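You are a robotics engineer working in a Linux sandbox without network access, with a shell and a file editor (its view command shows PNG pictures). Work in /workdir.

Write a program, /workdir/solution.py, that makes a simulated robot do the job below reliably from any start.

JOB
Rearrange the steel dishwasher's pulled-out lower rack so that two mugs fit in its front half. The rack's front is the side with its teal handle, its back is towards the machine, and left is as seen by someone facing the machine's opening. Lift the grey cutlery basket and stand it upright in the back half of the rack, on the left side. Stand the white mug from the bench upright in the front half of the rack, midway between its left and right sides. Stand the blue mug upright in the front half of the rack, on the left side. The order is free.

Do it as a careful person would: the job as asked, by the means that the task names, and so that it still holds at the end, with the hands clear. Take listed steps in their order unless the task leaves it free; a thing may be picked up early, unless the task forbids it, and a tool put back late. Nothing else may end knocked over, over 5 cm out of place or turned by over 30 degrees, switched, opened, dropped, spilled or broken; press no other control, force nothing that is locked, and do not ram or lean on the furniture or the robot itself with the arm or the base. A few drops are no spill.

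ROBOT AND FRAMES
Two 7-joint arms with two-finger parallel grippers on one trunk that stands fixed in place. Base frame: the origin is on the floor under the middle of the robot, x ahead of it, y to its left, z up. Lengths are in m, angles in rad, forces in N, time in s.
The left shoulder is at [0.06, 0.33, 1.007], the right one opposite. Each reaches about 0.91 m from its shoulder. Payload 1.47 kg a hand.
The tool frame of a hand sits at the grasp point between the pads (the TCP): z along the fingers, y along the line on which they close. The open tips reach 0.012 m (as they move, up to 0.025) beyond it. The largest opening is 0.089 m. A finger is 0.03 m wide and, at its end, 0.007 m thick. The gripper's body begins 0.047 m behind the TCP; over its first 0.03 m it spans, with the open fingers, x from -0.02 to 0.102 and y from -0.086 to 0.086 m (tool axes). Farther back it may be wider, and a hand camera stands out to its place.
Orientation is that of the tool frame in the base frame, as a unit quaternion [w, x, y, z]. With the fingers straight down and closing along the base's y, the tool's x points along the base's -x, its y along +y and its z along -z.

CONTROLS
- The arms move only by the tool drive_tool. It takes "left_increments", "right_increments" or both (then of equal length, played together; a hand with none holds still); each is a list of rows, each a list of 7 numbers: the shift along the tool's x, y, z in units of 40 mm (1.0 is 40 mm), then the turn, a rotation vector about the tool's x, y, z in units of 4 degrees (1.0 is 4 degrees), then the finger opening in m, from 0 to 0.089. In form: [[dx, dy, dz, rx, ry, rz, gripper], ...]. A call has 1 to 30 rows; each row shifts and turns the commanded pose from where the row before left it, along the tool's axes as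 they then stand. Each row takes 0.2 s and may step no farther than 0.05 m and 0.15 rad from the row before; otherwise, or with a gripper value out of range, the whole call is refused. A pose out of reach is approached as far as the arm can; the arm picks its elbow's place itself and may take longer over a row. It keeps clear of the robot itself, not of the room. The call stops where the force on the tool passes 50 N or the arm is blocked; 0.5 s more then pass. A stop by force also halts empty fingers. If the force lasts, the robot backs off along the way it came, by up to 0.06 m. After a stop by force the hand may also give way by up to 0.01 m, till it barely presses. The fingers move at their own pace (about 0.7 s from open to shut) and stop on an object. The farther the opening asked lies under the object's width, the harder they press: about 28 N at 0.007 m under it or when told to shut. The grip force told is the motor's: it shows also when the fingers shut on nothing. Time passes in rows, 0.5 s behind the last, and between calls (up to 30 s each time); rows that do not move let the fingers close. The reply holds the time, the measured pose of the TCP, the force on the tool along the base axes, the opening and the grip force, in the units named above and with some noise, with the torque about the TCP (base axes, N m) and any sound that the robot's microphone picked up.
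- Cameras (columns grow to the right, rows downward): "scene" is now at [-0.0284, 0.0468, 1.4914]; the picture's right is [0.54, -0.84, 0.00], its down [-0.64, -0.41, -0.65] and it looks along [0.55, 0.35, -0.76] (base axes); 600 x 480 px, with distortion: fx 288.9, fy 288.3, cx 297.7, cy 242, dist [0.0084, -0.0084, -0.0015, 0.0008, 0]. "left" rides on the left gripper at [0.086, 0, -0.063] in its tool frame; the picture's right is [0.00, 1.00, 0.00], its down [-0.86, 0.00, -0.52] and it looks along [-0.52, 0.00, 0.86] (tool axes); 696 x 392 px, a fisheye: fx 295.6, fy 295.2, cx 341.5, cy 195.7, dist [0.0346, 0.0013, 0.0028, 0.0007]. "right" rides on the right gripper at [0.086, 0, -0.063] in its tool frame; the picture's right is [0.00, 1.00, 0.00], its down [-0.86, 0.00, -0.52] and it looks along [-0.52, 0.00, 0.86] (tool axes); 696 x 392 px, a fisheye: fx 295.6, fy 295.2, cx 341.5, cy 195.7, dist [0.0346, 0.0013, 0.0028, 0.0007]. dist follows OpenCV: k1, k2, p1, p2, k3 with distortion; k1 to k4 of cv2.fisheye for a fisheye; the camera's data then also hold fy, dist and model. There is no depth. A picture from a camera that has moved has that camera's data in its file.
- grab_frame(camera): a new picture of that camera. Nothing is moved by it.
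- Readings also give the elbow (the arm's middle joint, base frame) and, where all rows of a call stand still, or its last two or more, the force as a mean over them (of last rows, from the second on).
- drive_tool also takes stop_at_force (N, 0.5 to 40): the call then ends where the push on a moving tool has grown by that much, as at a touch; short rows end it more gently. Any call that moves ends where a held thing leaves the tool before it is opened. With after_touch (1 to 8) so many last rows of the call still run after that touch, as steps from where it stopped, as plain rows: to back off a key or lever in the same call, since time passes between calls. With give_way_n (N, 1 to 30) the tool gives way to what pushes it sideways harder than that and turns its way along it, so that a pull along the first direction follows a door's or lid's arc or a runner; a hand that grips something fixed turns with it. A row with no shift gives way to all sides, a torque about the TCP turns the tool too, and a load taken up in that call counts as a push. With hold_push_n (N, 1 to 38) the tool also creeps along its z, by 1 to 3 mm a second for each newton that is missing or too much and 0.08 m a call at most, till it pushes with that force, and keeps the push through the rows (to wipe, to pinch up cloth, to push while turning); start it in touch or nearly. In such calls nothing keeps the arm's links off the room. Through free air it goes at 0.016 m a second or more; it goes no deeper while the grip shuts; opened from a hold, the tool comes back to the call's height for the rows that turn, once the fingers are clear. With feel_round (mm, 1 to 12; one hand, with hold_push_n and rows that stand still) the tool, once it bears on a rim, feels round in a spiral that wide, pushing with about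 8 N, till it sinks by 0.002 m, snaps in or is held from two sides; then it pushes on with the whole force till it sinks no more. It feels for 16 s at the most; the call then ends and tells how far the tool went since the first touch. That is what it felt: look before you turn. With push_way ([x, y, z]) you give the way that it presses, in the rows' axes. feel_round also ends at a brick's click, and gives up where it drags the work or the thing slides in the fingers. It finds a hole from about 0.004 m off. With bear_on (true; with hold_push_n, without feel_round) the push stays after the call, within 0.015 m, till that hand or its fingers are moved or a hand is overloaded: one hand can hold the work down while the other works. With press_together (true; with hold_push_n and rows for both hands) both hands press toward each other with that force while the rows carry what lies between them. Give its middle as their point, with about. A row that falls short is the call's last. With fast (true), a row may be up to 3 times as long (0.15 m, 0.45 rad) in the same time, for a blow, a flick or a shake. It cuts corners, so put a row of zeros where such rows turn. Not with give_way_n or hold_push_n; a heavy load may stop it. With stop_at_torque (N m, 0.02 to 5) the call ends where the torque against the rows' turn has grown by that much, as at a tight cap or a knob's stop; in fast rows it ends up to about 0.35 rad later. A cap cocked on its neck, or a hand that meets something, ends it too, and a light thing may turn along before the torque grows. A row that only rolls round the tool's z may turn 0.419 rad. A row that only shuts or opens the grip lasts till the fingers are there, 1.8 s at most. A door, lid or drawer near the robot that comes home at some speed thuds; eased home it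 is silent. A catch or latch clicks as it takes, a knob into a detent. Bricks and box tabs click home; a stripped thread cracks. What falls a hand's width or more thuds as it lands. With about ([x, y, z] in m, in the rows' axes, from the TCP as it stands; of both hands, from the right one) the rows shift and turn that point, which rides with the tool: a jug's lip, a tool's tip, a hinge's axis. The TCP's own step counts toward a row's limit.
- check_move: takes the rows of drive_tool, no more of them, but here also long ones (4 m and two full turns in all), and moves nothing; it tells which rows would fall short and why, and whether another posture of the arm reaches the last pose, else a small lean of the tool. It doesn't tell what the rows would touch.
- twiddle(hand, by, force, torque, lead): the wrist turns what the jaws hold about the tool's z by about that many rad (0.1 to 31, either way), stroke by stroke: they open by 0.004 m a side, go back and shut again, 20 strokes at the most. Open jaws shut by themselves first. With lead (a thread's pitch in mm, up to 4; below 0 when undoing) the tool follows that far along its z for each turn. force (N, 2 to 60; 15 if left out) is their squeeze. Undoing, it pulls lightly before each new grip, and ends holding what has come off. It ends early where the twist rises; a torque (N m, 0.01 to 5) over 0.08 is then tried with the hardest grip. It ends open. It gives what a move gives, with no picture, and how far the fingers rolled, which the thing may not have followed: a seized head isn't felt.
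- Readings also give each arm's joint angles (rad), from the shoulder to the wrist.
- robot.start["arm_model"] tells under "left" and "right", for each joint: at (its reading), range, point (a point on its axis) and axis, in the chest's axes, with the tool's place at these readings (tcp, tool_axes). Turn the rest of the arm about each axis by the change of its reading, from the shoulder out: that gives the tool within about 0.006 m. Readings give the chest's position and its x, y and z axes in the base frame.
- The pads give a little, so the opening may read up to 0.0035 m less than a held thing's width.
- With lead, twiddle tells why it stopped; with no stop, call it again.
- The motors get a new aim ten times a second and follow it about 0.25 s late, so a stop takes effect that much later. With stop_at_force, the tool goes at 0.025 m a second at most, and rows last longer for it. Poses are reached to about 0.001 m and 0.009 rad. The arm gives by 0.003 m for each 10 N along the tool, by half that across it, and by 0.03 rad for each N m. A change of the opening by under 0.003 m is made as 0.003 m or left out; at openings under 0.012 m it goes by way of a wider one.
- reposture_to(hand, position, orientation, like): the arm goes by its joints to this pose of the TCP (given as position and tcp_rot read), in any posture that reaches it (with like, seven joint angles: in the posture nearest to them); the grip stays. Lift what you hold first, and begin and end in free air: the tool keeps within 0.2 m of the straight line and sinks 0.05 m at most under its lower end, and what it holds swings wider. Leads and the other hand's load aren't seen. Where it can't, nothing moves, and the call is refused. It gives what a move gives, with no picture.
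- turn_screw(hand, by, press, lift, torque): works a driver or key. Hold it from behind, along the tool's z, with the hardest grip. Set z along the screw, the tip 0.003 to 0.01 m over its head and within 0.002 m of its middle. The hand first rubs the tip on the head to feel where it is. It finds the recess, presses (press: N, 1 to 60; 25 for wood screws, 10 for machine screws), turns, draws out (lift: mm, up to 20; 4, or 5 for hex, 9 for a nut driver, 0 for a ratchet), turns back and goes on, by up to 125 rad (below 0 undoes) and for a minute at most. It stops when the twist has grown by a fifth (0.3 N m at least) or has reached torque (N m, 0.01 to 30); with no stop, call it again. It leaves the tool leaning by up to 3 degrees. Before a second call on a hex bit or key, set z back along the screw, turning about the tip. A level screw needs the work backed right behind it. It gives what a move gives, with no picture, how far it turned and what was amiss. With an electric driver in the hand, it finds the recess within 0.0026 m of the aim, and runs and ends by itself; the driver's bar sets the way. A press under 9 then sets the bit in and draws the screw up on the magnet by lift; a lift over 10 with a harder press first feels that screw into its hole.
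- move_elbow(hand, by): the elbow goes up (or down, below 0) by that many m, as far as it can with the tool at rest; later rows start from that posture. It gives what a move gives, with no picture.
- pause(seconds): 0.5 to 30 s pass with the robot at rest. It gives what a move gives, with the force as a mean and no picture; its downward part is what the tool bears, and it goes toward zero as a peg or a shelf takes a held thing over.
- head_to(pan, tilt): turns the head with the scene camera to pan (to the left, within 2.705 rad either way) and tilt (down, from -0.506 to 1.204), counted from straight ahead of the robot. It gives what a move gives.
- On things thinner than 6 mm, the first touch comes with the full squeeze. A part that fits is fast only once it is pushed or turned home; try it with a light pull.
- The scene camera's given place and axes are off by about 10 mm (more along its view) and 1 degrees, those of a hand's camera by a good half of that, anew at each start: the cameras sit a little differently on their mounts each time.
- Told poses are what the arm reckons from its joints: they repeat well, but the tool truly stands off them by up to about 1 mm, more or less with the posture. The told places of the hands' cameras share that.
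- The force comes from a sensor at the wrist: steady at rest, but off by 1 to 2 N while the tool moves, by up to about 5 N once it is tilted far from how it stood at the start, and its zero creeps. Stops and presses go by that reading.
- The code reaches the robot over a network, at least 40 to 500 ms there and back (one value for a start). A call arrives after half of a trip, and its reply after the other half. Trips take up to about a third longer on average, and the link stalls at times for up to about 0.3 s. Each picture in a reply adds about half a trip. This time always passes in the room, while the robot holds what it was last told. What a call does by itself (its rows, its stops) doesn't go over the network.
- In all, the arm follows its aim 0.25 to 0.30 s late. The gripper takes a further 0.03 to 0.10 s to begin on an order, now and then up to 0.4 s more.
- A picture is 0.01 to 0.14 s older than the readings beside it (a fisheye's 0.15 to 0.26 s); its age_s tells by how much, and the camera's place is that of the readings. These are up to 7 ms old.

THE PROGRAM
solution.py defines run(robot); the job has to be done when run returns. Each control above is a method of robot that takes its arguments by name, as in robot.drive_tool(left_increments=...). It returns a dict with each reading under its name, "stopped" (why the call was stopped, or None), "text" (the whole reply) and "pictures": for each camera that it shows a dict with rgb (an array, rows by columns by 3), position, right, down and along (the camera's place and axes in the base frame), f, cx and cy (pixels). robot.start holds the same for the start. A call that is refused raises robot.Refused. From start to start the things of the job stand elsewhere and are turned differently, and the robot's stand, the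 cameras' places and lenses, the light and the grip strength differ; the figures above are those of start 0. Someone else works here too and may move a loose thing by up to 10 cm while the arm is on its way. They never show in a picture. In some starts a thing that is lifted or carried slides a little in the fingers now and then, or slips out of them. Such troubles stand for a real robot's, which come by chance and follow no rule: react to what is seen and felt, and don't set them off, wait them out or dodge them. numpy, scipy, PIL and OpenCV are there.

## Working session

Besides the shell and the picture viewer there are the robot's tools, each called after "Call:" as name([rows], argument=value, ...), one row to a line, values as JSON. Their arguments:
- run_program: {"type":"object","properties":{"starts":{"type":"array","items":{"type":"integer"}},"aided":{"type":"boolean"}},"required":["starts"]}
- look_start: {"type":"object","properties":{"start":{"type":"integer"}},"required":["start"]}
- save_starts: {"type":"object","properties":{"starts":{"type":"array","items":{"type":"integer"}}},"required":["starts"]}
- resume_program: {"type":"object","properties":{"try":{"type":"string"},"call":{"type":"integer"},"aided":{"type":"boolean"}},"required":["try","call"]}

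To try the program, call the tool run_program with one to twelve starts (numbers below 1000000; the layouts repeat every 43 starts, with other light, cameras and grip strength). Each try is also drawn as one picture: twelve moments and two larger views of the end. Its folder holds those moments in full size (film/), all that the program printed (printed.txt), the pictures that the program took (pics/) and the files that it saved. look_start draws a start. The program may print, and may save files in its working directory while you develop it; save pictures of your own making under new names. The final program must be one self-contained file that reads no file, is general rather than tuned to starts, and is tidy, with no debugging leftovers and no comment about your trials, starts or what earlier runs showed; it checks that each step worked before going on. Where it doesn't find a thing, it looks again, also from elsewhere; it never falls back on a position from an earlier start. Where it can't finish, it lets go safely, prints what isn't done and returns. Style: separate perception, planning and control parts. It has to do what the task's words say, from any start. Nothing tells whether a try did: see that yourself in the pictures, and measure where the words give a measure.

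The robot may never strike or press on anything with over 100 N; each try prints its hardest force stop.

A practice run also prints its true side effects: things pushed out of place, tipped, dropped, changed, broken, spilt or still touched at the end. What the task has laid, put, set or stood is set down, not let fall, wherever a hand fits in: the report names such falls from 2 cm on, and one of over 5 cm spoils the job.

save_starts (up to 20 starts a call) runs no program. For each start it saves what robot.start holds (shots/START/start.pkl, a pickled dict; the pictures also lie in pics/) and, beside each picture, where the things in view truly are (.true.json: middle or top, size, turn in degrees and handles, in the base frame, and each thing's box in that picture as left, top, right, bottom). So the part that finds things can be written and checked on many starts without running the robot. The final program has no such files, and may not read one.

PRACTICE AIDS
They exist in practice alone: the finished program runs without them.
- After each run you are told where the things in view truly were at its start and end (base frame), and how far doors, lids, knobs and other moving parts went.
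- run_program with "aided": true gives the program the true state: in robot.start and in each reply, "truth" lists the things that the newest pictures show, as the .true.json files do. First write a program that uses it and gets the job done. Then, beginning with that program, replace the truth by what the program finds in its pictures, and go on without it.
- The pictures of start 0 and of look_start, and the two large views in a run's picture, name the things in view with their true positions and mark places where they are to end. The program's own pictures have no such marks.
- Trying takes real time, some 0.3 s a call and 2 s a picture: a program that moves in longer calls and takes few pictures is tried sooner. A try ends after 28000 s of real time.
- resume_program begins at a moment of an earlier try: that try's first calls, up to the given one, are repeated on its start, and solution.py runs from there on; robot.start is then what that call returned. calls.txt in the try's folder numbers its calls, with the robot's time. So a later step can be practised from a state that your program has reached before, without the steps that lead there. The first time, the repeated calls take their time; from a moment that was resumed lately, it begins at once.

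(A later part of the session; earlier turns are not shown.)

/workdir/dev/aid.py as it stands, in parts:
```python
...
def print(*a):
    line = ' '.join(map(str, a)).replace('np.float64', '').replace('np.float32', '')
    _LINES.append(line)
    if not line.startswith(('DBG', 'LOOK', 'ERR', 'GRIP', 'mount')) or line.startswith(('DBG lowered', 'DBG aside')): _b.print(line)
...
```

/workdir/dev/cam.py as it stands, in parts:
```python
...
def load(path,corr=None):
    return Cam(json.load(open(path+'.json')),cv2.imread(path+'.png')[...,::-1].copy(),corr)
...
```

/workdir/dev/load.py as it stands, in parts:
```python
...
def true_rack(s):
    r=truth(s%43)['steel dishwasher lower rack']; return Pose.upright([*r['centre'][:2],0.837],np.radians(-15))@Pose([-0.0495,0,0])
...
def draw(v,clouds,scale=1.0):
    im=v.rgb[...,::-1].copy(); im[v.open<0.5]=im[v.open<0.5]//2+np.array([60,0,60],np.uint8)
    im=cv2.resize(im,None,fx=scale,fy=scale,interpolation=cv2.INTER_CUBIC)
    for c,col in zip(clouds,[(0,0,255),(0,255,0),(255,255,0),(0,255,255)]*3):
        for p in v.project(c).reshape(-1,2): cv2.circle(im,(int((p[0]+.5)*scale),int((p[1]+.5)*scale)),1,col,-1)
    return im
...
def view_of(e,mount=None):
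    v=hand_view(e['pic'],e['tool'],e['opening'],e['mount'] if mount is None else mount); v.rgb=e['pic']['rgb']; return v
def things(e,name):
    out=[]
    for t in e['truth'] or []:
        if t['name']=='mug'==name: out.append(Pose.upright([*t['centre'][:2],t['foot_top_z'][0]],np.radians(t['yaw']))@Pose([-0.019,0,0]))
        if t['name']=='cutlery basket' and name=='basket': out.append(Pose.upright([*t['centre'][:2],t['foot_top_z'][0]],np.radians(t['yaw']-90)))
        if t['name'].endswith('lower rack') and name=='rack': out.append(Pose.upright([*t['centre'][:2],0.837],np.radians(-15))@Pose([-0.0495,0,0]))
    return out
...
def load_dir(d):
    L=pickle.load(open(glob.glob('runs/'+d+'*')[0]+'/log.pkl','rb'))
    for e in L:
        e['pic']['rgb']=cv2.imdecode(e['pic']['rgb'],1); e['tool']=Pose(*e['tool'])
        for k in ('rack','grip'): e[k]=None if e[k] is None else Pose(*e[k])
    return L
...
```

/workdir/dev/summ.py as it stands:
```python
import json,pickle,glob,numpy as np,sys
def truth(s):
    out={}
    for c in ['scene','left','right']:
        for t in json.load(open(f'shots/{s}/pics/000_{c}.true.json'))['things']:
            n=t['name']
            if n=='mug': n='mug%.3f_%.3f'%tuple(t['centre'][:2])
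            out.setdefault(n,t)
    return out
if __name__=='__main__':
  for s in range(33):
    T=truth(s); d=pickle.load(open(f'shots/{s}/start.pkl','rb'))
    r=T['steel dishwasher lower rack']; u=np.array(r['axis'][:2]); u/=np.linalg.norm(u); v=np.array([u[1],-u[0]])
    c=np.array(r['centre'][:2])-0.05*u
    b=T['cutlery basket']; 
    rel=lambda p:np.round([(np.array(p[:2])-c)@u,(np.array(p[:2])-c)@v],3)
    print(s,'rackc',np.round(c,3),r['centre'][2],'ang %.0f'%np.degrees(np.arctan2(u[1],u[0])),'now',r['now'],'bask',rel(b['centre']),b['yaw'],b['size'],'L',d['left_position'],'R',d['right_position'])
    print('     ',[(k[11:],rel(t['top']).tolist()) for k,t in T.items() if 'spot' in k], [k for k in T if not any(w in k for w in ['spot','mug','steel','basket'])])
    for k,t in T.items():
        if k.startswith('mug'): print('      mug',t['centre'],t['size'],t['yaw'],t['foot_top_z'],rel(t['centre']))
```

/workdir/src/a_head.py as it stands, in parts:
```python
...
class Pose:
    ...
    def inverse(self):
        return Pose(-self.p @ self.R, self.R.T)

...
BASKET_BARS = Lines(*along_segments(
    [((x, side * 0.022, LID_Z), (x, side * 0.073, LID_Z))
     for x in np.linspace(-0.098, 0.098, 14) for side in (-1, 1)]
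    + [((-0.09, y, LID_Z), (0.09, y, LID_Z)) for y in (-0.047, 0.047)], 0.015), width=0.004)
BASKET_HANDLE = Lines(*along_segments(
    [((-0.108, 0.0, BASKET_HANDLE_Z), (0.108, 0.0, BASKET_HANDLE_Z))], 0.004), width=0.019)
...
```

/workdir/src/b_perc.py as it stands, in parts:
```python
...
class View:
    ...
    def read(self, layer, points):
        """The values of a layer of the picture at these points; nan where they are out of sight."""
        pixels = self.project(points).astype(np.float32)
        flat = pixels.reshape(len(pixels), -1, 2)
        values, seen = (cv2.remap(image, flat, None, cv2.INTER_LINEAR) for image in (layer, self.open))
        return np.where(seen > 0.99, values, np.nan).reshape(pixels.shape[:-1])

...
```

```bash
cd /workdir && for d in runs/019_start10; do echo $d; cat $d/all.txt | cut -c1-170 ; done; echo; sed -n 1,45p runs/019_start4/all.txt | sed 's/ q \[.*//' | cut -c1-150; python3 dev/marg.py 019_start1[123] 019_start[4569]
```

```text
runs/019_start10
DBG spot 0.31 0.75
LOOK 0 find_rack<g<do 19.4 q [-0.483, -0.017, -0.075, 1.541, 0.0, 1.62, -0.808] w 0.0887
LOOK 1 find_rack<g<do 24.4 q [-0.483, 0.03, -0.082, 1.489, 0.005, 1.623, 0.761] w 0.0887
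LOOK 2 find_rack<g<do 31.4 q [-0.073, 0.319, -0.492, 1.138, -0.112, 1.958, 2.297] w 0.0887
LOOK 3 find_rack<g<do 33.3 q [-0.216, 0.508, -0.527, 0.929, -0.065, 1.738, 2.243] w 0.0887
DBG survey [(0.55), (0.55), (0.55)]
ERR survey rack [ 0.2 -0.9  0. ] yaw -0.0 tilt 0.0 None
mount [ 0.0006  0.0025  0.0099  0.0079 -0.0015  0.0039]
LOOK 4 locate_basket<g<move_basket 36.3 q [-0.265, 0.513, -0.654, 0.918, 0.01, 1.744, 2.07] w 0.0887
DBG basket [(0.6), (0.58), (0.44), (0.41)] 0.93 0.6 0.97 0.53
ERR locate basket [-14.1   3.8  -3. ] yaw -90.0 tilt 0.0 0
LOOK 5 confirm<g<take 40.6 q [-0.515, 0.641, -0.6, 0.899, 0.194, 1.66, 1.899] w 0.0599
DBG confirm 0.9 0.91 [ 0.0003 -0.001  -0.0004]
ERR confirm basket [-14.1   2.8  -3. ] yaw -89.9 tilt 0.0 0
LOOK 6 confirm<g<take 44.0 q [-0.508, 0.682, -0.59, 0.977, 0.197, 1.625, 1.892] w 0.0599
DBG confirm 0.72 0.72 [0.0013 0.0001 0.0035]
ERR confirm basket [-12.8   2.6  -3. ] yaw -90.0 tilt 0.0 0
LOOK 7 review_hold<g<move_basket 48.4 q [-0.302, 0.38, -0.628, 1.168, 0.065, 1.73, 1.986] w 0.0187
DBG held [(0.84), (0.84), (0.4), (0.82), (0.84)] 0.62
DBG track 0.58 0.58 0.2 [0.0004 0.     0.    ]
ERR held basket [-14.4   3.1   0.2] yaw -89.9 tilt 0.8 0
GRIP [-0.0022  0.0002  0.195 ] 170.9
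LOOK 8 review_hold<g<lower 61.7 q [-2.054, -0.414, 0.787, 1.868, 0.122, 1.576, 1.574] w 0.0187
DBG held [(0.85), (0.84), (0.42), (0.82), (0.85)] 0.62
DBG track 0.31 0.31 0.35 [-0.0008  0.      0.    ]
ERR held basket [-14.    3.7   0.5] yaw -89.8 tilt 0.5 0
GRIP [-0.0023  0.0002  0.1948] 170.9
LOOK 9 review_hold<g<lower 64.5 q [-2.032, -0.417, 0.78, 1.939, 0.126, 1.513, 1.571] w 0.0187
DBG held [(0.81), (0.82), (0.5), (0.83), (0.82)] 0.63
DBG track 0.38 0.39 0.35 [-0.001  0.     0.   ]
ERR held basket [-27.1   7.1   0.7] yaw -90.3 tilt 0.1 0
GRIP [0.0132 0.0003 0.1947] 170.7
DBG lowered True [-0.016  -0.0002  0.0677] 0.1
LOOK 10 review_hold<g<lower 66.7 q [-2.032, -0.407, 0.773, 1.894, 0.119, 1.553, 1.571] w 0.0187
DBG held [(0.82), (0.83), (0.52), (0.8), (0.83)] 0.63
DBG track 0.42 0.46 0.36 [-0.001  0.     0.   ]
ERR held basket [-27.3   6.7   1. ] yaw -90.3 tilt 0.3 1
GRIP [0.0126 0.0002 0.1947] 171.0
LOOK 11 review_hold<g<lower 69.5 q [-2.012, -0.41, 0.789, 1.93, 0.127, 1.513, 1.611] w 0.0187
DBG held [(0.85), (0.85), (0.41), (0.85), (0.84)] 0.64
DBG track 0.33 0.36 0.36 [-0.0007  0.      0.    ]
ERR held basket [-28.2   6.6   1.2] yaw -89.8 tilt 0.4 1
GRIP [0.0127 0.0003 0.1947] 171.2
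DBG lowered True [-0.0049  0.0003  0.0682] 0.4
LOOK 12 review_hold<g<lower 71.7 q [-2.012, -0.4, 0.78, 1.888, 0.12, 1.55, 1.611] w 0.0187
DBG held [(0.8), (0.8), (0.47), (0.81), (0.81)] 0.64
DBG track 0.43 0.43 0.36 [-0.0008  0.      0.    ]
ERR held basket [-42.6  10.6   1.8] yaw -89.7 tilt 0.2 1
GRIP [0.0278 0.0003 0.1945] 171.2
LOOK 13 review_hold<g<lower 75.2 q [-1.986, -0.384, 0.819, 1.904, 0.124, 1.524, 1.665] w 0.0187
DBG held [(0.79), (0.79), (0.39), (0.79), (0.79)] 0.63
DBG track 0.46 0.45 0.35 [-0.0009  0.      0.    ]
ERR held basket [-41.6  11.7   1.4] yaw -90.3 tilt 0.1 1
GRIP [ 0.028  -0.0002  0.1948] 171.1
DBG lowered True [0.0048 0.0007 0.0684] 0.1
basket: it would not stand at its place
LOOK 14 review_hold<g<lower 90.7 q [-0.298, 0.382, -0.634, 1.168, 0.065, 1.728, 1.986] w 0.0187
DBG held [(0.8), (0.8), (0.38), (0.8), (0.65)] 0.63
DBG track 0.65 0.65 0.18 [ 0.0008 -0.      0.    ]
ERR held basket [-44.3  11.2   0.8] yaw -90.0 tilt 1.1 0
GRIP [0.0281 0.0007 0.1946] 171.3
LOOK 15 review_hold<g<lower 94.7 q [-0.658, 0.841, -0.532, 0.375, 0.264, 2.032, 1.955] w 0.0187
DBG held [(0.8), (0.8), (0.36), (0.79), (0.76)] 0.63
DBG track 0.81 0.82 0.11 [-0.0032  0.      0.    ]
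ERR held basket [-42.8  11.3   1.4] yaw -90.1 tilt 0.4 0
GRIP [0.0273 0.     0.1943] 171.3
DBG lowered False [-0.0121 -0.0313  0.0894] 0.4
LOOK 16 review_hold<g<lower 96.7 q [-0.658, 0.84, -0.532, 0.377, 0.264, 2.03, 1.955] w 0.0187
DBG held [(0.8), (0.8), (0.41), (0.8), (0.74)] 0.63
DBG track 0.81 0.69 0.11 [-0.0003  0.      0.    ]
ERR held basket [-42.6  11.4   1.4] yaw -90.1 tilt 0.3 0
GRIP [0.0275 0.     0.1947] 171.2
LOOK 17 review_hold<g<lower 98.3 q [-0.654, 0.838, -0.531, 0.386, 0.26, 2.026, 1.953] w 0.0187
DBG held [(0.8), (0.8), (0.33), (0.79), (0.8)] 0.63
DBG track 0.78 0.83 0.11 [-0.0134  0.      0.    ]
ERR held basket [-42.5  11.1   1.1] yaw -90.1 tilt 0.4 0
GRIP [0.0275 0.0002 0.1948] 171.2
DBG lowered False [-0.0117 -0.0314  0.0881] 0.4
LOOK 18 review_hold<g<lower 100.4 q [-0.656, 0.838, -0.531, 0.386, 0.26, 2.026, 1.953] w 0.0187
DBG held [(0.79), (0.78), (0.33), (0.78), (0.79)] 0.63
DBG track 0.82 0.79 0.11 [-0.0016  0.      0.    ]
ERR held basket [-42.8  11.2   1.1] yaw -90.0 tilt 0.4 0
GRIP [0.0274 0.0003 0.1948] 171.3
LOOK 19 review_hold<g<lower 102.1 q [-0.656, 0.836, -0.529, 0.391, 0.258, 2.019, 1.953] w 0.0187
DBG held [(0.8), (0.8), (0.34), (0.79), (0.8)] 0.63
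DBG track 0.76 0.7 0.11 [-0.0105  0.      0.    ]
ERR held basket [-42.8  11.2   1.1] yaw -90.1 tilt 0.4 0
GRIP [0.0277 0.0002 0.195 ] 171.2
DBG lowered False [-0.0126 -0.0295  0.0871] 0.4
taking it back: it would not stand at its place
stopped: the arm fell short
Not done: the cutlery basket does not stand at the back left of the rack.
Not done: the white mug does not stand at the front middle of the rack.
Not done: the blue mug does not stand at the front left of the rack.

DBG spot 0.48 0.85
LOOK 0 find_rack<g<do 22.8
LOOK 1 find_rack<g<do 27.3
LOOK 2 find_rack<g<do 36.6
LOOK 3 find_rack<g<do 47.6
DBG survey [(0.57), (0.56), (0.38)]
ERR survey rack [ 0.5 -1.1  0. ] yaw 0.0 tilt 0.0 None
mount [ 0.0008  0.0014  0.01    0.0114 -0.0057 -0.0024]
LOOK 4 locate_basket<g<move_basket 50.2
DBG basket [(0.83), (0.7), (0.63), (0.61)] 0.99 0.59 1.0 0.64
ERR locate basket [ 2.7 -0.  -2.1] yaw -89.9 tilt 0.5 0
LOOK 5 confirm<g<take 54.0
DBG confirm 0.98 0.93 [ 0.0006 -0.0005  0.0018]
ERR confirm basket [ 3.2 -0.7 -2.1] yaw -89.9 tilt 0.5 0
LOOK 6 confirm<g<take 57.6
DBG confirm 0.73 0.73 [ 0.     -0.0003  0.0029]
ERR confirm basket [ 3.1 -1.  -2.1] yaw -89.9 tilt 0.5 0
LOOK 7 review_hold<g<move_basket 62.2
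DBG held [(0.89), (0.89), (0.42), (0.87), (0.42)] 0.62
DBG track 0.69 0.69 0.19 [0. 0. 0.]
ERR held basket [ 1.9 -0.1  1.9] yaw -90.1 tilt 0.3 0
GRIP [-0.0011 -0.0005  0.1971] 171.0
LOOK 8 review_hold<g<lower 76.3
DBG held [(0.89), (0.89), (0.47), (0.87), (0.89)] 0.62
DBG track 0.64 0.64 0.35 [-0.0003 -0.      0.    ]
ERR held basket [ 0.4 -0.5  2.8] yaw -90.0 tilt 0.9 1
GRIP [-0.0012 -0.0007  0.1971] 170.8
LOOK 9 review_hold<g<lower 81.8
DBG held [(0.94), (0.94), (0.53), (0.92), (0.95)] 0.55
DBG track 0.65 0.65 0.38 [0.0002 0.     0.    ]
ERR held basket [15.2 -3.8  1.4] yaw -90.1 tilt 0.4 0
GRIP [-0.0163 -0.0004  0.1994] 171.4
DBG lowered True [0.0144 0.0001 0.0014] 0.4
LOOK 10 review_hold<g<lower 84.5
DBG held [(0.93), (0.93), (0.49), (0.94), (0.95)] 0.55
DBG track 0.64 0.64 0.36 [-0.0006 -0.      0.    ]
ERR held basket [15.6 -3.7  1.7] yaw -90.0 tilt 0.5 0
GRIP [-0.0162 -0.0002  0.1993] 171.5
LOOK 11 review_hold<g<lower 87.7
DBG held [(0.95), (0.95), (0.54), (0.95), (0.95)] 0.62
DBG track 0.64 0.63 0.36 [0.0005 0.     0.    ]
ERR held basket [ 4.4 -1.3  4.7] yaw -90.0 tilt 1.2 1
GRIP [-0.0009 -0.0004  0.1998] 170.4
DBG lowered True [-0.0154 -0.0001  0.0697] 1.2
LOOK 12 review_hold<g<lower 89.8
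019_start11 | spot [0.57] | survey [0.55, 0.44] | rackerr [0.6, 0.9] | bask gap 0.14 sup 0.99 | conf [0.92, 0.93] | held 1.00 | rim 0.75/0.96 | hand [0.08, 0.35] | inspect mug [2.1 2.8 0. ] | held mug [5.9 2.6 5.8] | held basket [2.3 0.9 1.9] | gripjump 8.8 tilt 178
019_start12 | spot [0.64] | survey [0.58, 0.39] | rackerr [-1.0, -1.1] | bask gap 0.13 sup 0.99 | conf [0.81, 0.93] | held 0.92 | rim 0.64/0.98 | hand [0.26, 0.26] | inspect mug [1.3 1.8 0. ] | held mug [2.9 3.4 4.8] | held basket [1.7 1.2 1.5] | gripjump 3.9 tilt 178
019_start13 | spot [0.63] | survey [0.57, 0.43] | rackerr [0.6, -0.6] | bask gap 0.02 sup 0.97 | conf [0.79, 0.96] | held 0.91 | rim 0.75/1.00 | hand [0.3, 0.3] | inspect mug [1.6 2.  0. ] | held mug [5.1 4.3 6.4] | held basket [2.1 0.6 1.2] | gripjump 6.1 tilt 178
019_start4 | spot [0.48] | survey [0.57, 0.56] | rackerr [0.5, -1.1] | bask gap 0.13 sup 0.99 | conf [0.73, 0.92] | held 0.89 | rim 0.69/0.94 | hand [0.41, 0.43] | inspect mug [1.5 2.7 0. ] | held mug [5.1 2.2 5. ] | held basket [15.6  3.8  4.7] | gripjump 15.3 tilt 177
019_start5 | spot [0.38] | survey [0.56, 0.44] | rackerr [0.5, -1.2] | bask gap 0.12 sup 0.98 | conf [0.87, 0.97] | held 0.95 | rim 0.73/0.96 | hand [0.32, 0.34] | inspect mug [1.8 2.8 0. ] | held mug [1.9 4.6 6.9] | held basket [1.4 0.8 1.9] | gripjump 13.2 tilt 177
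019_start6 | spot [0.63] | survey [0.59, 0.41] | rackerr [0.2, -0.7] | bask gap 0.12 sup 0.98 | conf [0.85, 0.98] | held 0.92 | rim 0.67/0.93 | hand [0.24, 0.25] | inspect mug [2.3 1.  0. ] | held mug [3.3 2.7 6. ] | held basket [1.4 0.8 1.8] | gripjump 3.3 tilt 178
019_start9 | spot [0.6] | survey [0.55, 0.56] | rackerr [1.7, -2.4] | bask gap 0.13 sup 0.98 | conf [0.93, 0.97] | held 0.91 | rim 0.78/0.88 | hand [0.23, 0.23] | inspect mug [2.2 2.7 0. ] | held mug [6.3 4.1 6.5] | held basket [2.3 1.3 1.8] | gripjump 2.3 tilt 178
```

View /workdir/runs/019_start10/film.png

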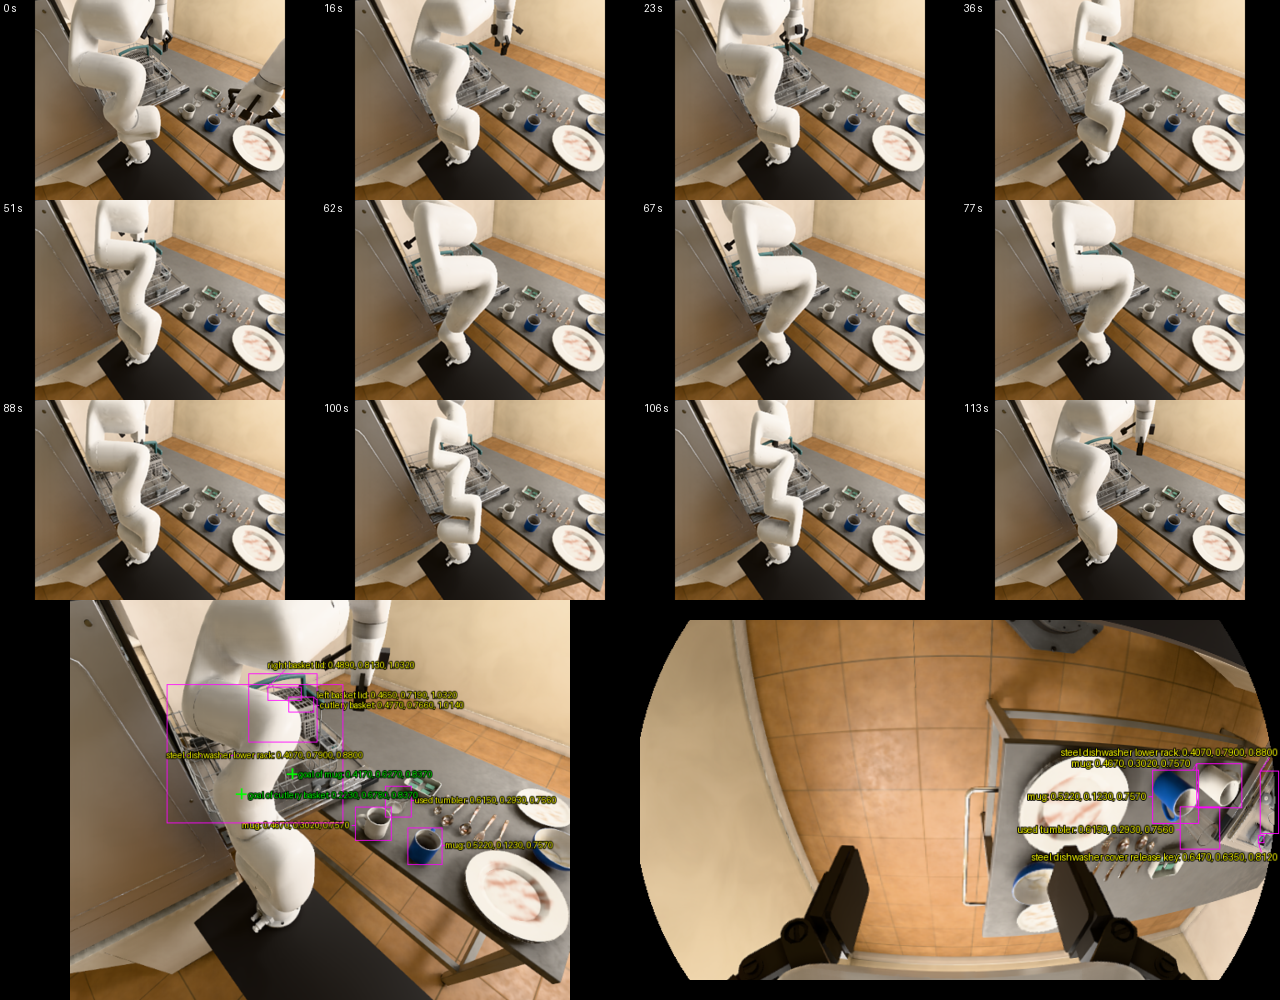

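```bash
cd /workdir && cat dev/mont.py; cat > dev/t1.py <<'E'
exec(open('dev/load.py').read())
L=load_dir('019_start10'); ims=[]
for i in (4,5,6,8):
    e=L[i]; v=view_of(e); b=things(e,'basket')[0]
    ims.append(draw(v,[b(BASKET_BARS.points[::3]),b(BASKET_HANDLE.points[[0,-1]])],1.4))
cv2.imwrite('v/a.png',np.vstack([np.hstack(ims[:2]),np.hstack(ims[2:])]))
E
python3 dev/t1.py
```

```text
import sys,cv2,numpy as np
def mont(files,cols,out,scale=1.0,labels=None):
    ims=[cv2.imread(f) if isinstance(f,str) else f for f in files]
    ims=[cv2.resize(i,None,fx=scale,fy=scale,interpolation=cv2.INTER_AREA if scale<1 else cv2.INTER_CUBIC) for i in ims]
    h=max(i.shape[0] for i in ims); w=max(i.shape[1] for i in ims)
    rows=(len(ims)+cols-1)//cols
    M=np.zeros((rows*h,cols*w,3),np.uint8)
    for k,i in enumerate(ims):
        i=i.copy()
        if labels: cv2.putText(i,str(labels[k]),(5,18),0,0.6,(0,255,255),2)
        M[k//cols*h:k//cols*h+i.shape[0],k%cols*w:k%cols*w+i.shape[1]]=i
    cv2.imwrite(out,M)
if __name__=='__main__':
    out=sys.argv[1]; cols=int(sys.argv[2]); sc=float(sys.argv[3]); fs=sys.argv[4:]
    mont(fs,cols,out,sc,labels=[f.split('/')[-3]+'/'+f.split('/')[-1][:-4] if f.count('/')>=2 else f for f in fs])
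```

View /workdir/v/a.png

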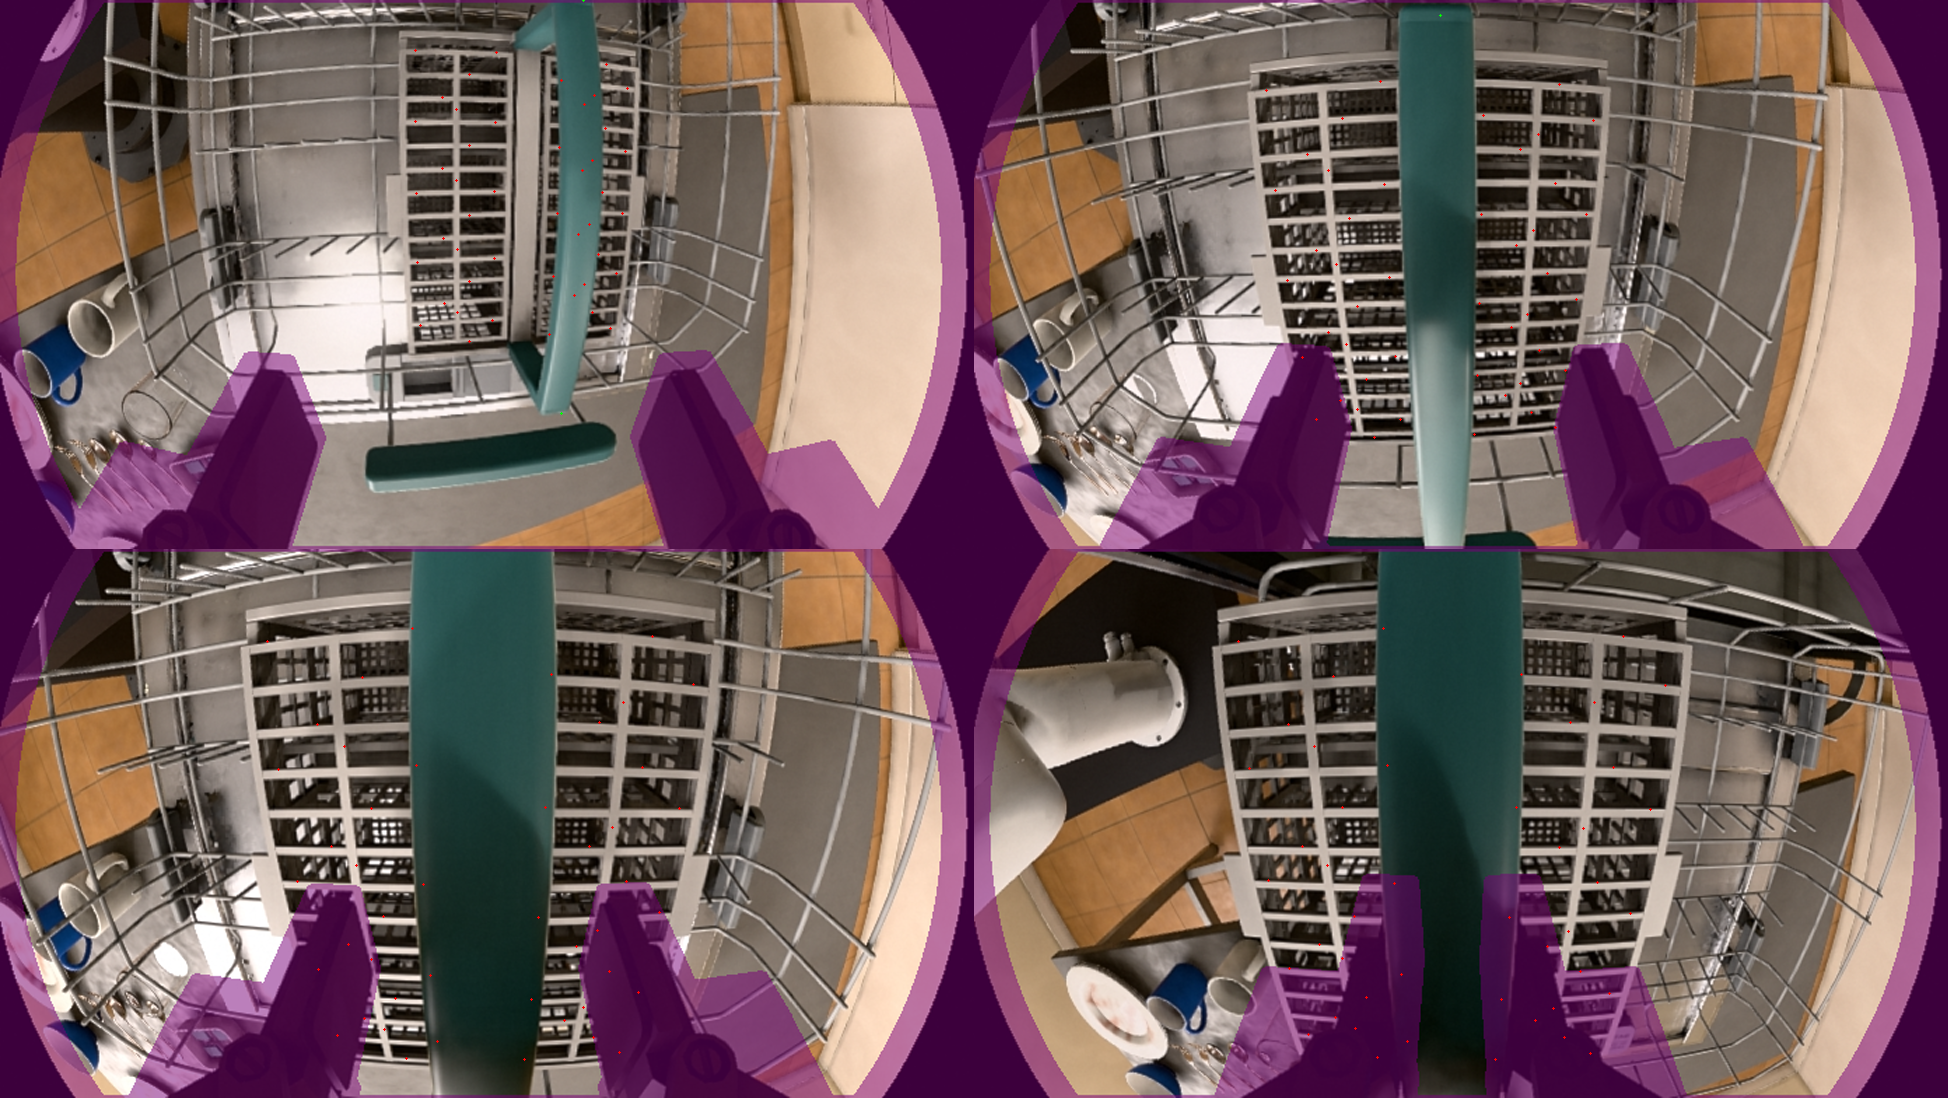

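```bash
cd /workdir && for d in runs/019_start5 runs/019_start11 runs/019_start13 runs/018_start30; do echo $d; grep 'GRIP\|ERR held' $d/all.txt | paste - - | cut -c1-170; done; sed -n '/blue: the fingers/,+0p' runs/019_start6/all.txt; grep -n -B14 'blue: the fingers' runs/019_start6/all.txt | sed 's/ q \[.*//'
cat > dev/t2.py <<'E'
exec(open('dev/load.py').read())
for s in range(33):
    try: t=truth(s)
    except Exception as e: continue
    r=true_rack(s); b=t['cutlery basket']
    print(s, r.p[:2].round(3), r.inverse()([*b['centre'][:2],0.837]).round(4), b['yaw'], end=' | ')
E
python3 dev/t2.py
```

```text
runs/019_start5
ERR held basket [ 1.4 -0.2  1. ] yaw -89.9 tilt 0.5 0	GRIP [-0.0016 -0.0002  0.1963] 171.0
ERR held basket [1.  0.7 1.9] yaw -89.8 tilt 0.8 0	GRIP [-0.0011 -0.0002  0.1959] 170.8
ERR held basket [ 1.1 -0.8  0.7] yaw -89.8 tilt 0.4 0	GRIP [-0.0012  0.0001  0.1962] 171.0
ERR held mug [-1.7 -1.7  5.2] yaw 2.9 tilt 2.2 1	GRIP [-0.0327  0.0126  0.0802] 177.2
ERR held mug [-0.7  1.8  4.9] yaw 3.3 tilt 1.4 1	GRIP [-0.0323  0.0126  0.081 ] 178.2
ERR held mug [ 1.9 -1.2  3.7] yaw 3.2 tilt 1.2 1	GRIP [-0.0316  0.0137  0.0817] 178.7
ERR held mug [-0.5  4.6  6.9] yaw -2.2 tilt 2.4 1	GRIP [-0.0335  0.0009  0.0792] 177.3
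ERR held mug [0.4 1.4 5.7] yaw -1.9 tilt 0.7 1	GRIP [-0.0336  0.0001  0.0793] 177.6
ERR held mug [-1.6  2.4  5. ] yaw -3.1 tilt 1.2 1	GRIP [-0.0334  0.0005  0.0798] 177.6
runs/019_start11
ERR held basket [1.6 0.9 0.2] yaw -89.8 tilt 0.5 0	GRIP [-0.0026 -0.0002  0.199 ] 171.3
ERR held basket [-1.2  0.5  1.9] yaw -89.7 tilt 1.5 1	GRIP [-0.0024 -0.0003  0.2078] 171.5
ERR held basket [2.3 0.6 1.1] yaw -89.8 tilt 0.2 1	GRIP [-0.0029 -0.0004  0.2079] 171.8
ERR held mug [-0.9  1.5  5.8] yaw 4.3 tilt 2.3 2	GRIP [-0.0313  0.0195  0.1046] 177.9
ERR held mug [0.8 1.1 4.8] yaw 4.3 tilt 0.2 1	GRIP [-0.0309  0.0197  0.104 ] 177.8
ERR held mug [1.  0.2 4.8] yaw 4.3 tilt 0.8 1	GRIP [-0.0304  0.0189  0.1029] 178.3
ERR held mug [ 5.9 -2.6  3.5] yaw 3.2 tilt 2.4 1	GRIP [-0.0348 -0.0094  0.0936] 177.5
ERR held mug [ 1.5 -0.9  3.7] yaw 3.0 tilt 1.0 2	GRIP [-0.0346 -0.0084  0.0919] 177.9
ERR held mug [ 1.4 -0.8  1.8] yaw 3.2 tilt 1.1 1	GRIP [-0.0344 -0.0084  0.0928] 178.3
runs/019_start13
ERR held basket [1.  0.6 0.7] yaw -89.9 tilt 0.4 0	GRIP [-0.0012 -0.0006  0.1974] 171.2
ERR held basket [ 1.2 -0.   1.2] yaw -89.9 tilt 0.7 0	GRIP [-0.0008 -0.0006  0.1969] 171.2
ERR held basket [2.1 0.1 1. ] yaw -89.9 tilt 0.1 0	GRIP [-0.0006 -0.0003  0.197 ] 170.9
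ERR held mug [-0.2 -1.9  6.2] yaw 2.0 tilt 1.7 2	GRIP [-0.0346  0.0005  0.0807] 178.3
ERR held mug [-1.8  1.3  4.5] yaw 2.2 tilt 1.3 0	GRIP [-0.0342 -0.0003  0.0803] 178.0
ERR held mug [ 1.1 -2.   5.2] yaw 2.3 tilt 2.1 1	GRIP [-0.0338  0.0006  0.0799] 178.5
ERR held mug [-0.1 -4.3  3.8] yaw -2.3 tilt 1.5 1	GRIP [-0.0366 -0.0018  0.0848] 178.6
ERR held mug [ 5.1 -0.8  6.4] yaw -1.7 tilt 3.0 3	GRIP [-0.0364 -0.0031  0.0829] 178.3
ERR held mug [ 3.9 -1.6  4.3] yaw -2.2 tilt 0.7 1	GRIP [-0.0362 -0.0031  0.0822] 177.7
runs/018_start30
ERR held basket [ 2.4 -1.4  0.2] yaw -89.7 tilt 0.4 0	GRIP [-0.0016 -0.0003  0.1971] 171.2
ERR held basket [0.5 0.2 1.7] yaw -89.6 tilt 1.0 0	GRIP [-0.0024 -0.0005  0.1968] 171.3
ERR held basket [ 1.6 -0.8  0.4] yaw -89.6 tilt 0.2 0	GRIP [-0.0011 -0.      0.2084] 171.3
ERR held mug [ 0.4 -0.4  4.3] yaw 0.9 tilt 1.9 2	GRIP [-0.0268  0.0242  0.0917] 178.1
ERR held mug [0.3 0.4 3.7] yaw 1.2 tilt 0.6 1	GRIP [-0.0269  0.0232  0.0913] 178.2
ERR held mug [ 1.1 -1.5  4.1] yaw 1.3 tilt 0.9 1	GRIP [-0.0264  0.0233  0.0912] 178.3
ERR held mug [ 1.  -0.9  4.5] yaw -1.0 tilt 1.3 1	GRIP [-0.0356 -0.0012  0.0839] 178.2
ERR held mug [ 3.8 -1.3  4.8] yaw -0.9 tilt 1.7 1	GRIP [-0.0355 -0.0016  0.0819] 177.6
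ERR held mug [ 1.8 -1.   3. ] yaw -1.0 tilt 0.6 1	GRIP [-0.0353 -0.0018  0.0825] 177.5
blue: the fingers met something on their way down
74-LOOK 20 locate_mug<move_mug 207.6
75-DBG rim [0.497 0.108 0.71 ] 0.81 0.96 1.0 nan
76-DBG rim [0.568 0.275 0.71 ] 0.2 0.42 1.0 0.0
77-LOOK 21 inspect_mug<g 211.5
78-DBG rim [0.497 0.107 0.71 ] 0.81 1.0 1.0 nan
79-DBG handle blue 0.45 98.0
80-ERR inspect mug [0.9 0.2 0. ] yaw 1.0 tilt 0.0 0
81-LOOK 22 move_mug<move<attempt 211.5
82-DBG handle white 0.04 208.0
83-DBG handle blue 0.0 0.0
84-DBG neighbour [0.565 0.272 0.71 ] 1.0 0.38 [np.False_, np.False_]
85-LOOK 23 confirm<g<take 225.5
86-DBG confirm 1.0 0.83 [0.0003 0.001  0.0011]
87-ERR confirm mug [-0.1  0.3  0. ] yaw 1.0 tilt 0.0 0
88:blue: the fingers met something on their way down
0 [0.359 0.803] [0.1009 0.0283 0.    ] 75.0 | 1 [0.31  0.753] [0.1   0.028 0.   ] 75.0 | 2 [0.309 0.753] [0.1009 0.0283 0.    ] 75.0 | 3 [0.31  0.803] [0.1   0.028 0.   ] 75.0 | 4 [0.31  0.753] [0.1   0.028 0.   ] 75.0 | 5 [0.309 0.753] [0.1009 0.0283 0.    ] 75.0 | 6 [0.31  0.753] [0.1   0.028 0.   ] 75.0 | 7 [0.31  0.853] [0.1   0.028 0.   ] 75.0 | 8 [0.259 0.803] [0.1009 0.0283 0.    ] 75.0 | 9 [0.309 0.753] [0.1009 0.0283 0.    ] 75.0 | 10 [0.359 0.803] [0.1009 0.0283 0.    ] 75.0 | 11 [0.309 0.753] [0.1009 0.0283 0.    ] 75.0 | 12 [0.31  0.803] [0.1   0.028 0.   ] 75.0 | 13 [0.31  0.753] [0.1   0.028 0.   ] 75.0 | 14 [0.26  0.803] [0.1   0.028 0.   ] 75.0 | 15 [0.31  0.753] [0.1   0.028 0.   ] 75.0 | 16 [0.31  0.753] [0.1   0.028 0.   ] 75.0 | 17 [0.36  0.803] [0.1   0.028 0.   ] 75.0 | 18 [0.309 0.753] [0.1009 0.0283 0.    ] 75.0 | 19 [0.16  0.803] [0.1   0.028 0.   ] 75.0 | 20 [0.309 0.753] [0.1009 0.0283 0.    ] 75.0 | 21 [0.31  0.803] [0.1   0.028 0.   ] 75.0 | 22 [0.359 0.803] [0.1009 0.0283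 0.    ] 75.0 | 23 [0.31  0.753] [0.1   0.028 0.   ] 75.0 | 24 [0.31  0.853] [0.1   0.028 0.   ] 75.0 | 25 [0.31  0.753] [0.1   0.028 0.   ] 75.0 | 26 [0.31  0.753] [0.1   0.028 0.   ] 75.0 | 27 [0.31  0.753] [0.1   0.028 0.   ] 75.0 | 28 [0.309 0.753] [0.1009 0.0283 0.    ] 75.0 | 29 [0.31  0.753] [0.1   0.028 0.   ] 75.0 | 30 [0.36  0.753] [0.1   0.028 0.   ] 75.0 | 31 [0.159 0.803] [0.1009 0.0283 0.    ] 75.0 | 32 [0.36  0.803] [0.1   0.028 0.   ] 75.0 | 
```

```bash
cd /workdir && grep -n 'LOOK 1[4-8]' runs/019_start11/all.txt | cut -c1-140; awk 'NR>=78 && NR<=112' runs/019_start11/calls.txt | cut -c1-150; cat dev/fake.py | head -80; cat fk.sh
```

```text
53:LOOK 14 confirm<g<take 113.5 q [0.007, -0.234, -0.002, 2.608, -0.005, 0.773, 0.01] w 0.0335
56:LOOK 15 confirm<g<take 117.3 q [0.007, -0.054, -0.007, 2.681, 0.005, 0.511, -0.002] w 0.0335
59:LOOK 16 review_hold<g<move_mug 139.3 q [-0.161, 0.187, -0.658, 1.522, 0.11, 1.471, 1.714] w 0.0076
64:LOOK 17 review_hold<g<lower 141.2 q [-0.143, 0.202, -0.635, 1.63, 0.141, 1.316, 1.737] w 0.0076
69:LOOK 18 review_hold<g<lower 146.6 q [-0.143, 0.272, -0.609, 1.831, 0.195, 1.056, 1.71] w 0.0076
78 111.4 s reposture_to
79 112.4 s reposture_to
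80 113.5 s reposture_to
81 113.6 s grab_frame
82 117.3 s drive_tool
83 117.4 s grab_frame
84 118.5 s drive_tool
85 120.2 s drive_tool
86 121.2 s reposture_to
87 122.4 s reposture_to
88 123.5 s reposture_to
89 126.4 s reposture_to
90 127.8 s reposture_to
91 129.0 s reposture_to
92 130.1 s reposture_to
93 131.2 s reposture_to
94 133.3 s reposture_to
95 134.4 s reposture_to
96 135.7 s reposture_to
97 138.2 s reposture_to
98 139.3 s reposture_to
99 139.5 s grab_frame
100 141.2 s drive_tool
101 141.3 s grab_frame
102 146.6 s drive_tool
103 146.7 s grab_frame
104 148.0 s drive_tool
105 149.6 s drive_tool
106 150.8 s reposture_to
107 152.2 s reposture_to
108 153.3 s reposture_to
109 154.4 s reposture_to
110 154.5 s grab_frame
111 156.1 s reposture_to
112 157.4 s reposture_to
exec(open('dev/load.py').read())
exec(open('dev/room.py').read())
class Fake:
    class Refused(Exception): pass
    def __init__(s,n):
        s.start=pickle.load(open(f'shots/{n}/start.pkl','rb')); s.M=Arm2(s.start); s.q=np.array(s.start['left_joint angles']); s.rack=true_rack(n); s.w=0.089; s.log=[]; s.nrep=0
        s.cmd=s.M.chain(s.q)[0]; s.start['left_position']=s.cmd.p
    def reply(s,stopped=None):
        t=s.M.chain(s.q)[0]; x,y,z,w=Rotation.from_matrix(t.R).as_quat()
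        return {**s.start,'left_position':t.p,'left_tcp_rot':[w,x,y,z],'left_joint angles':s.q,'left_gripper_width':s.w,'stopped':stopped}
    def note(s,qs):
        f=sys._getframe(2); names=[]
        while f: names.append(f.f_code.co_name); f=f.f_back
        names=[n for n in names if n[0] not in '_<' and n not in('move','run','go')]
        balls=s.rack.inverse()(np.vstack([s.M.balls(q) for q in qs])); qs=np.array(qs); s.neck=min(getattr(s,'neck',1),min(np.linalg.norm(s.M.chain(q)[1][3][:2]) for q in qs))
        s.log.append((gap_to_boxes(balls,MACHINE_BOXES)-ARM_RADIUS,np.minimum(qs-s.M.limits[:,0],s.M.limits[:,1]-qs).min(),'<'.join(names[:4]),qs[-1].round(2)))
    def drive_tool(s,left_increments=None,right_increments=None,**k):
        if right_increments is not None: return {**s.start,'stopped':None,'right_position':PARKING_POINT}
        qs=[s.q]
        for r in left_increments:
            s.cmd=s.cmd.nudged(np.r_[np.array(r[:3])*0.04,np.radians(4*np.array(r[3:6]))])
            for _ in range(2): s.q=s.M.step(s.q,s.cmd)
            qs.append(s.q); s.w=max(r[6],0.0185 if s.job.hand.pose.p[2]>1.0 else 0.007) if r[6]==0 and s.w>0.02 else (s.w if r[6]==0 else r[6])
        s.note(qs[1:]); 
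        return s.reply('as much as was asked' if k and s.job.held else None)
    def reposture_to(s,hand,position,orientation,like):
        w,x,y,z=orientation; P=Pose(position,Rotation.from_quat([x,y,z,w]).as_matrix()); like=np.array(like)
        for _ in range(30): like=s.M.step(like,P)
        qs=np.linspace(s.q,like,9); s.note(qs[1:]); s.q=np.array(like); s.nrep+=1
        T=[s.M.chain(q)[0] for q in qs]; s.sink=max(getattr(s,'sink',0)*(s.nrep>9),min(T[0].p[2],T[-1].p[2])-min(t.p[2] for t in T)); s.miss=max(getattr(s,'miss',0),np.linalg.norm(T[-1].p-position))
        if s.job.held or not hasattr(s,'dev'): s.dev=max(getattr(s,'dev',0),max(np.linalg.norm(t.p-l) for t,l in zip(T,np.linspace(T[0].p,T[-1].p,9)))); s.tilt=max(getattr(s,'tilt',0),max(np.pi-t.tilt for t in T)-np.pi+T[0].tilt)
        s.cmd=s.M.chain(s.q)[0]; return s.reply()
class FV:
    def without(s,*a): return s
    def read(s,l,p): return np.zeros(len(p))
def simulate(n,mugs=None,verbose=False):
    F=Fake(n); T=truth(n); rack=F.rack
    ms=sorted([v for k,v in T.items() if k.startswith('mug')],key=lambda v:-v['centre'][1])
    things=dict(zip(('white','blue'),[Pose.upright([*v['centre'][:2],0.71],np.radians(v['yaw']))@Pose([-0.019,0,0]) for v in ms]))
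    if mugs: things=mugs(things,rack)
    things['basket']=rack@Pose([0.1,0.028,0]); G=globals()
    class J(Job):
        def look(s): return FV()
        def confirm(s,kind,pose): return pose
        def review_hold(s): pass
        def lower(s,goal,h):
            s.hand.feel(*(s.tool_for(goal,x*UP) for x in [h,0])); s.let_go(); things[s.now]=rack@goal
        def let_go(s): things[s.now]=s.held_pose(); Job.let_go(s)
        def move(s,name): s.now=name; Job.move(s,name)
        def check(s,name): s.now=name; Job.check(s,name)
    def Jinit(robot): F.job=J(robot); return F.job
    G['spot_rack']=lambda *a:rack; G['survey_rack']=lambda *a:Fit(rack,1,1,np.zeros(6)); G['find_basket']=lambda *a:things['basket']
    G['find_rims']=lambda v,f,h:[Fit(things[F.job.now],1,1,0)]*int(distance(f,things[F.job.now])<h[0]*1.4); G['blueness']=lambda *a:np.nan; G['turn_to_handle']=lambda v,m,c:things[c]
    G['find_neighbours']=lambda v,m:[t(MUG_SKIN) for k,t in things.items() if k!='basket' and distance(t,m)>0.01]; G['clutter_gauge']=lambda *a:(lambda p:0.0)
    out=[]; G['print']=lambda *a:(out.append(' '.join(map(str,a))) if verbose or not str(a[0]).startswith('DBG') or 'aside' in a[0] else None)
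    old=G['Job']; 
    try:
        code=run.__code__; import types
        types.FunctionType(code,{**G,'Job':Jinit})(F)
    except Trouble as t: out.append('TROUBLE '+str(t))
    del G['print']
    start=F.M.room([np.array(F.start['left_joint angles'])],rack)
    worst=sorted(F.log[1:],key=lambda l:l[0])[:2]
    print(n,'start %.3f esc %.3f'%(start,F.log[0][0]),'rep',F.nrep,'dev %.3f tilt %.2f sink %.3f miss %.3f neck %.2f'%(F.dev,F.tilt,F.sink,F.miss,F.neck),'lim %.2f'%min(l[1] for l in F.log),[(round(float(w[0]),3),w[2]) for w in worst],out if not verbose else '')
    if verbose: print('\n'.join(out)); [print(round(l[0],3),round(l[1],2),l[2],l[3]) for l in F.log]
if __name__=='__main__':
    for n in (map(int,sys.argv[1:]) if sys.argv[1:] else range(33)): simulate(n,verbose=len(sys.argv)==2)
cd /workdir; (python3 dev/fake.py $(seq 0 15) > /tmp/a.txt &  python3 dev/fake.py $(seq 16 32) > /tmp/b.txt; wait); cat /tmp/a.txt /tmp/b.txt | sed "s/, *\"standing: \['basket', 'white', 'blue'\]\"//; s/\[\"standing: \['basket', 'white', 'blue'\]\"\]/ok/; s/<simulate//g; s/travel<look_down_from/look/g" | cut -c1-260
```

```bash
cd /workdir && grep -A14 'blue: the fingers' runs/019_start6/all.txt | sed 's/ q \[.*//' | cut -c1-120; for d in runs/01[789]_*; do echo -n "$d "; grep GRIP $d/all.txt | awk '{gsub(/[][]/,""); printf "%.0f ", $4*1000}'; echo; done
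```

```text
blue: the fingers met something on their way down
LOOK 24 inspect_mug<g 244.2
ERR inspect mug None
LOOK 25 locate_mug<move_mug 255.2
DBG rim [0.507 0.034 0.71 ] 0.75 0.93 0.92 0.72
DBG rim [0.568 0.274 0.71 ] 0.18 0.42 1.0 0.0
LOOK 26 inspect_mug<g 260.6
DBG rim [0.507 0.034 0.71 ] 0.81 1.0 1.0 nan
DBG handle blue 0.46 96.00000000000001
ERR inspect mug [ 1.  -0.1  0. ] yaw 1.0 tilt 0.0 0
LOOK 27 move_mug<move<attempt 260.6
LOOK 28 confirm<g<take 275.5
DBG confirm 1.0 0.83 [0.0005 0.0007 0.0012]
ERR confirm mug [0.3 0.3 0. ] yaw 1.0 tilt 0.0 0
LOOK 29 confirm<g<take 280.2
runs/017_start0 196 196 196 91 90 93 92 93 88 88 95 
runs/017_start2 197 198 197 82 82 81 81 81 82 84 83 
runs/017_start3 198 198 197 83 83 82 87 86 86 
runs/018_start17 197 203 204 83 83 88 89 90 84 84 84 
runs/018_start24 197 198 197 84 84 85 87 86 84 
runs/018_start30 197 197 208 92 91 91 84 82 82 
runs/018_start31 197 197 197 82 83 82 84 83 83 
runs/018_start7 196 196 196 81 81 80 81 82 80 
runs/018_start8 197 197 197 83 84 83 82 84 82 
runs/019_start10 195 195 195 195 195 194 195 195 194 195 195 195 195 
runs/019_start11 199 208 208 105 104 103 94 92 93 
runs/019_start12 197 197 196 82 82 82 84 84 84 
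runs/019_start13 197 197 197 81 80 80 85 83 82 
runs/019_start4 197 197 199 199 200 200 200 88 88 86 101 100 101 
runs/019_start5 196 196 196 80 81 82 79 79 80 
runs/019_start6 197 197 196 92 91 92 88 88 88 
runs/019_start9 196 195 196 81 81 80 85 83 83 
```

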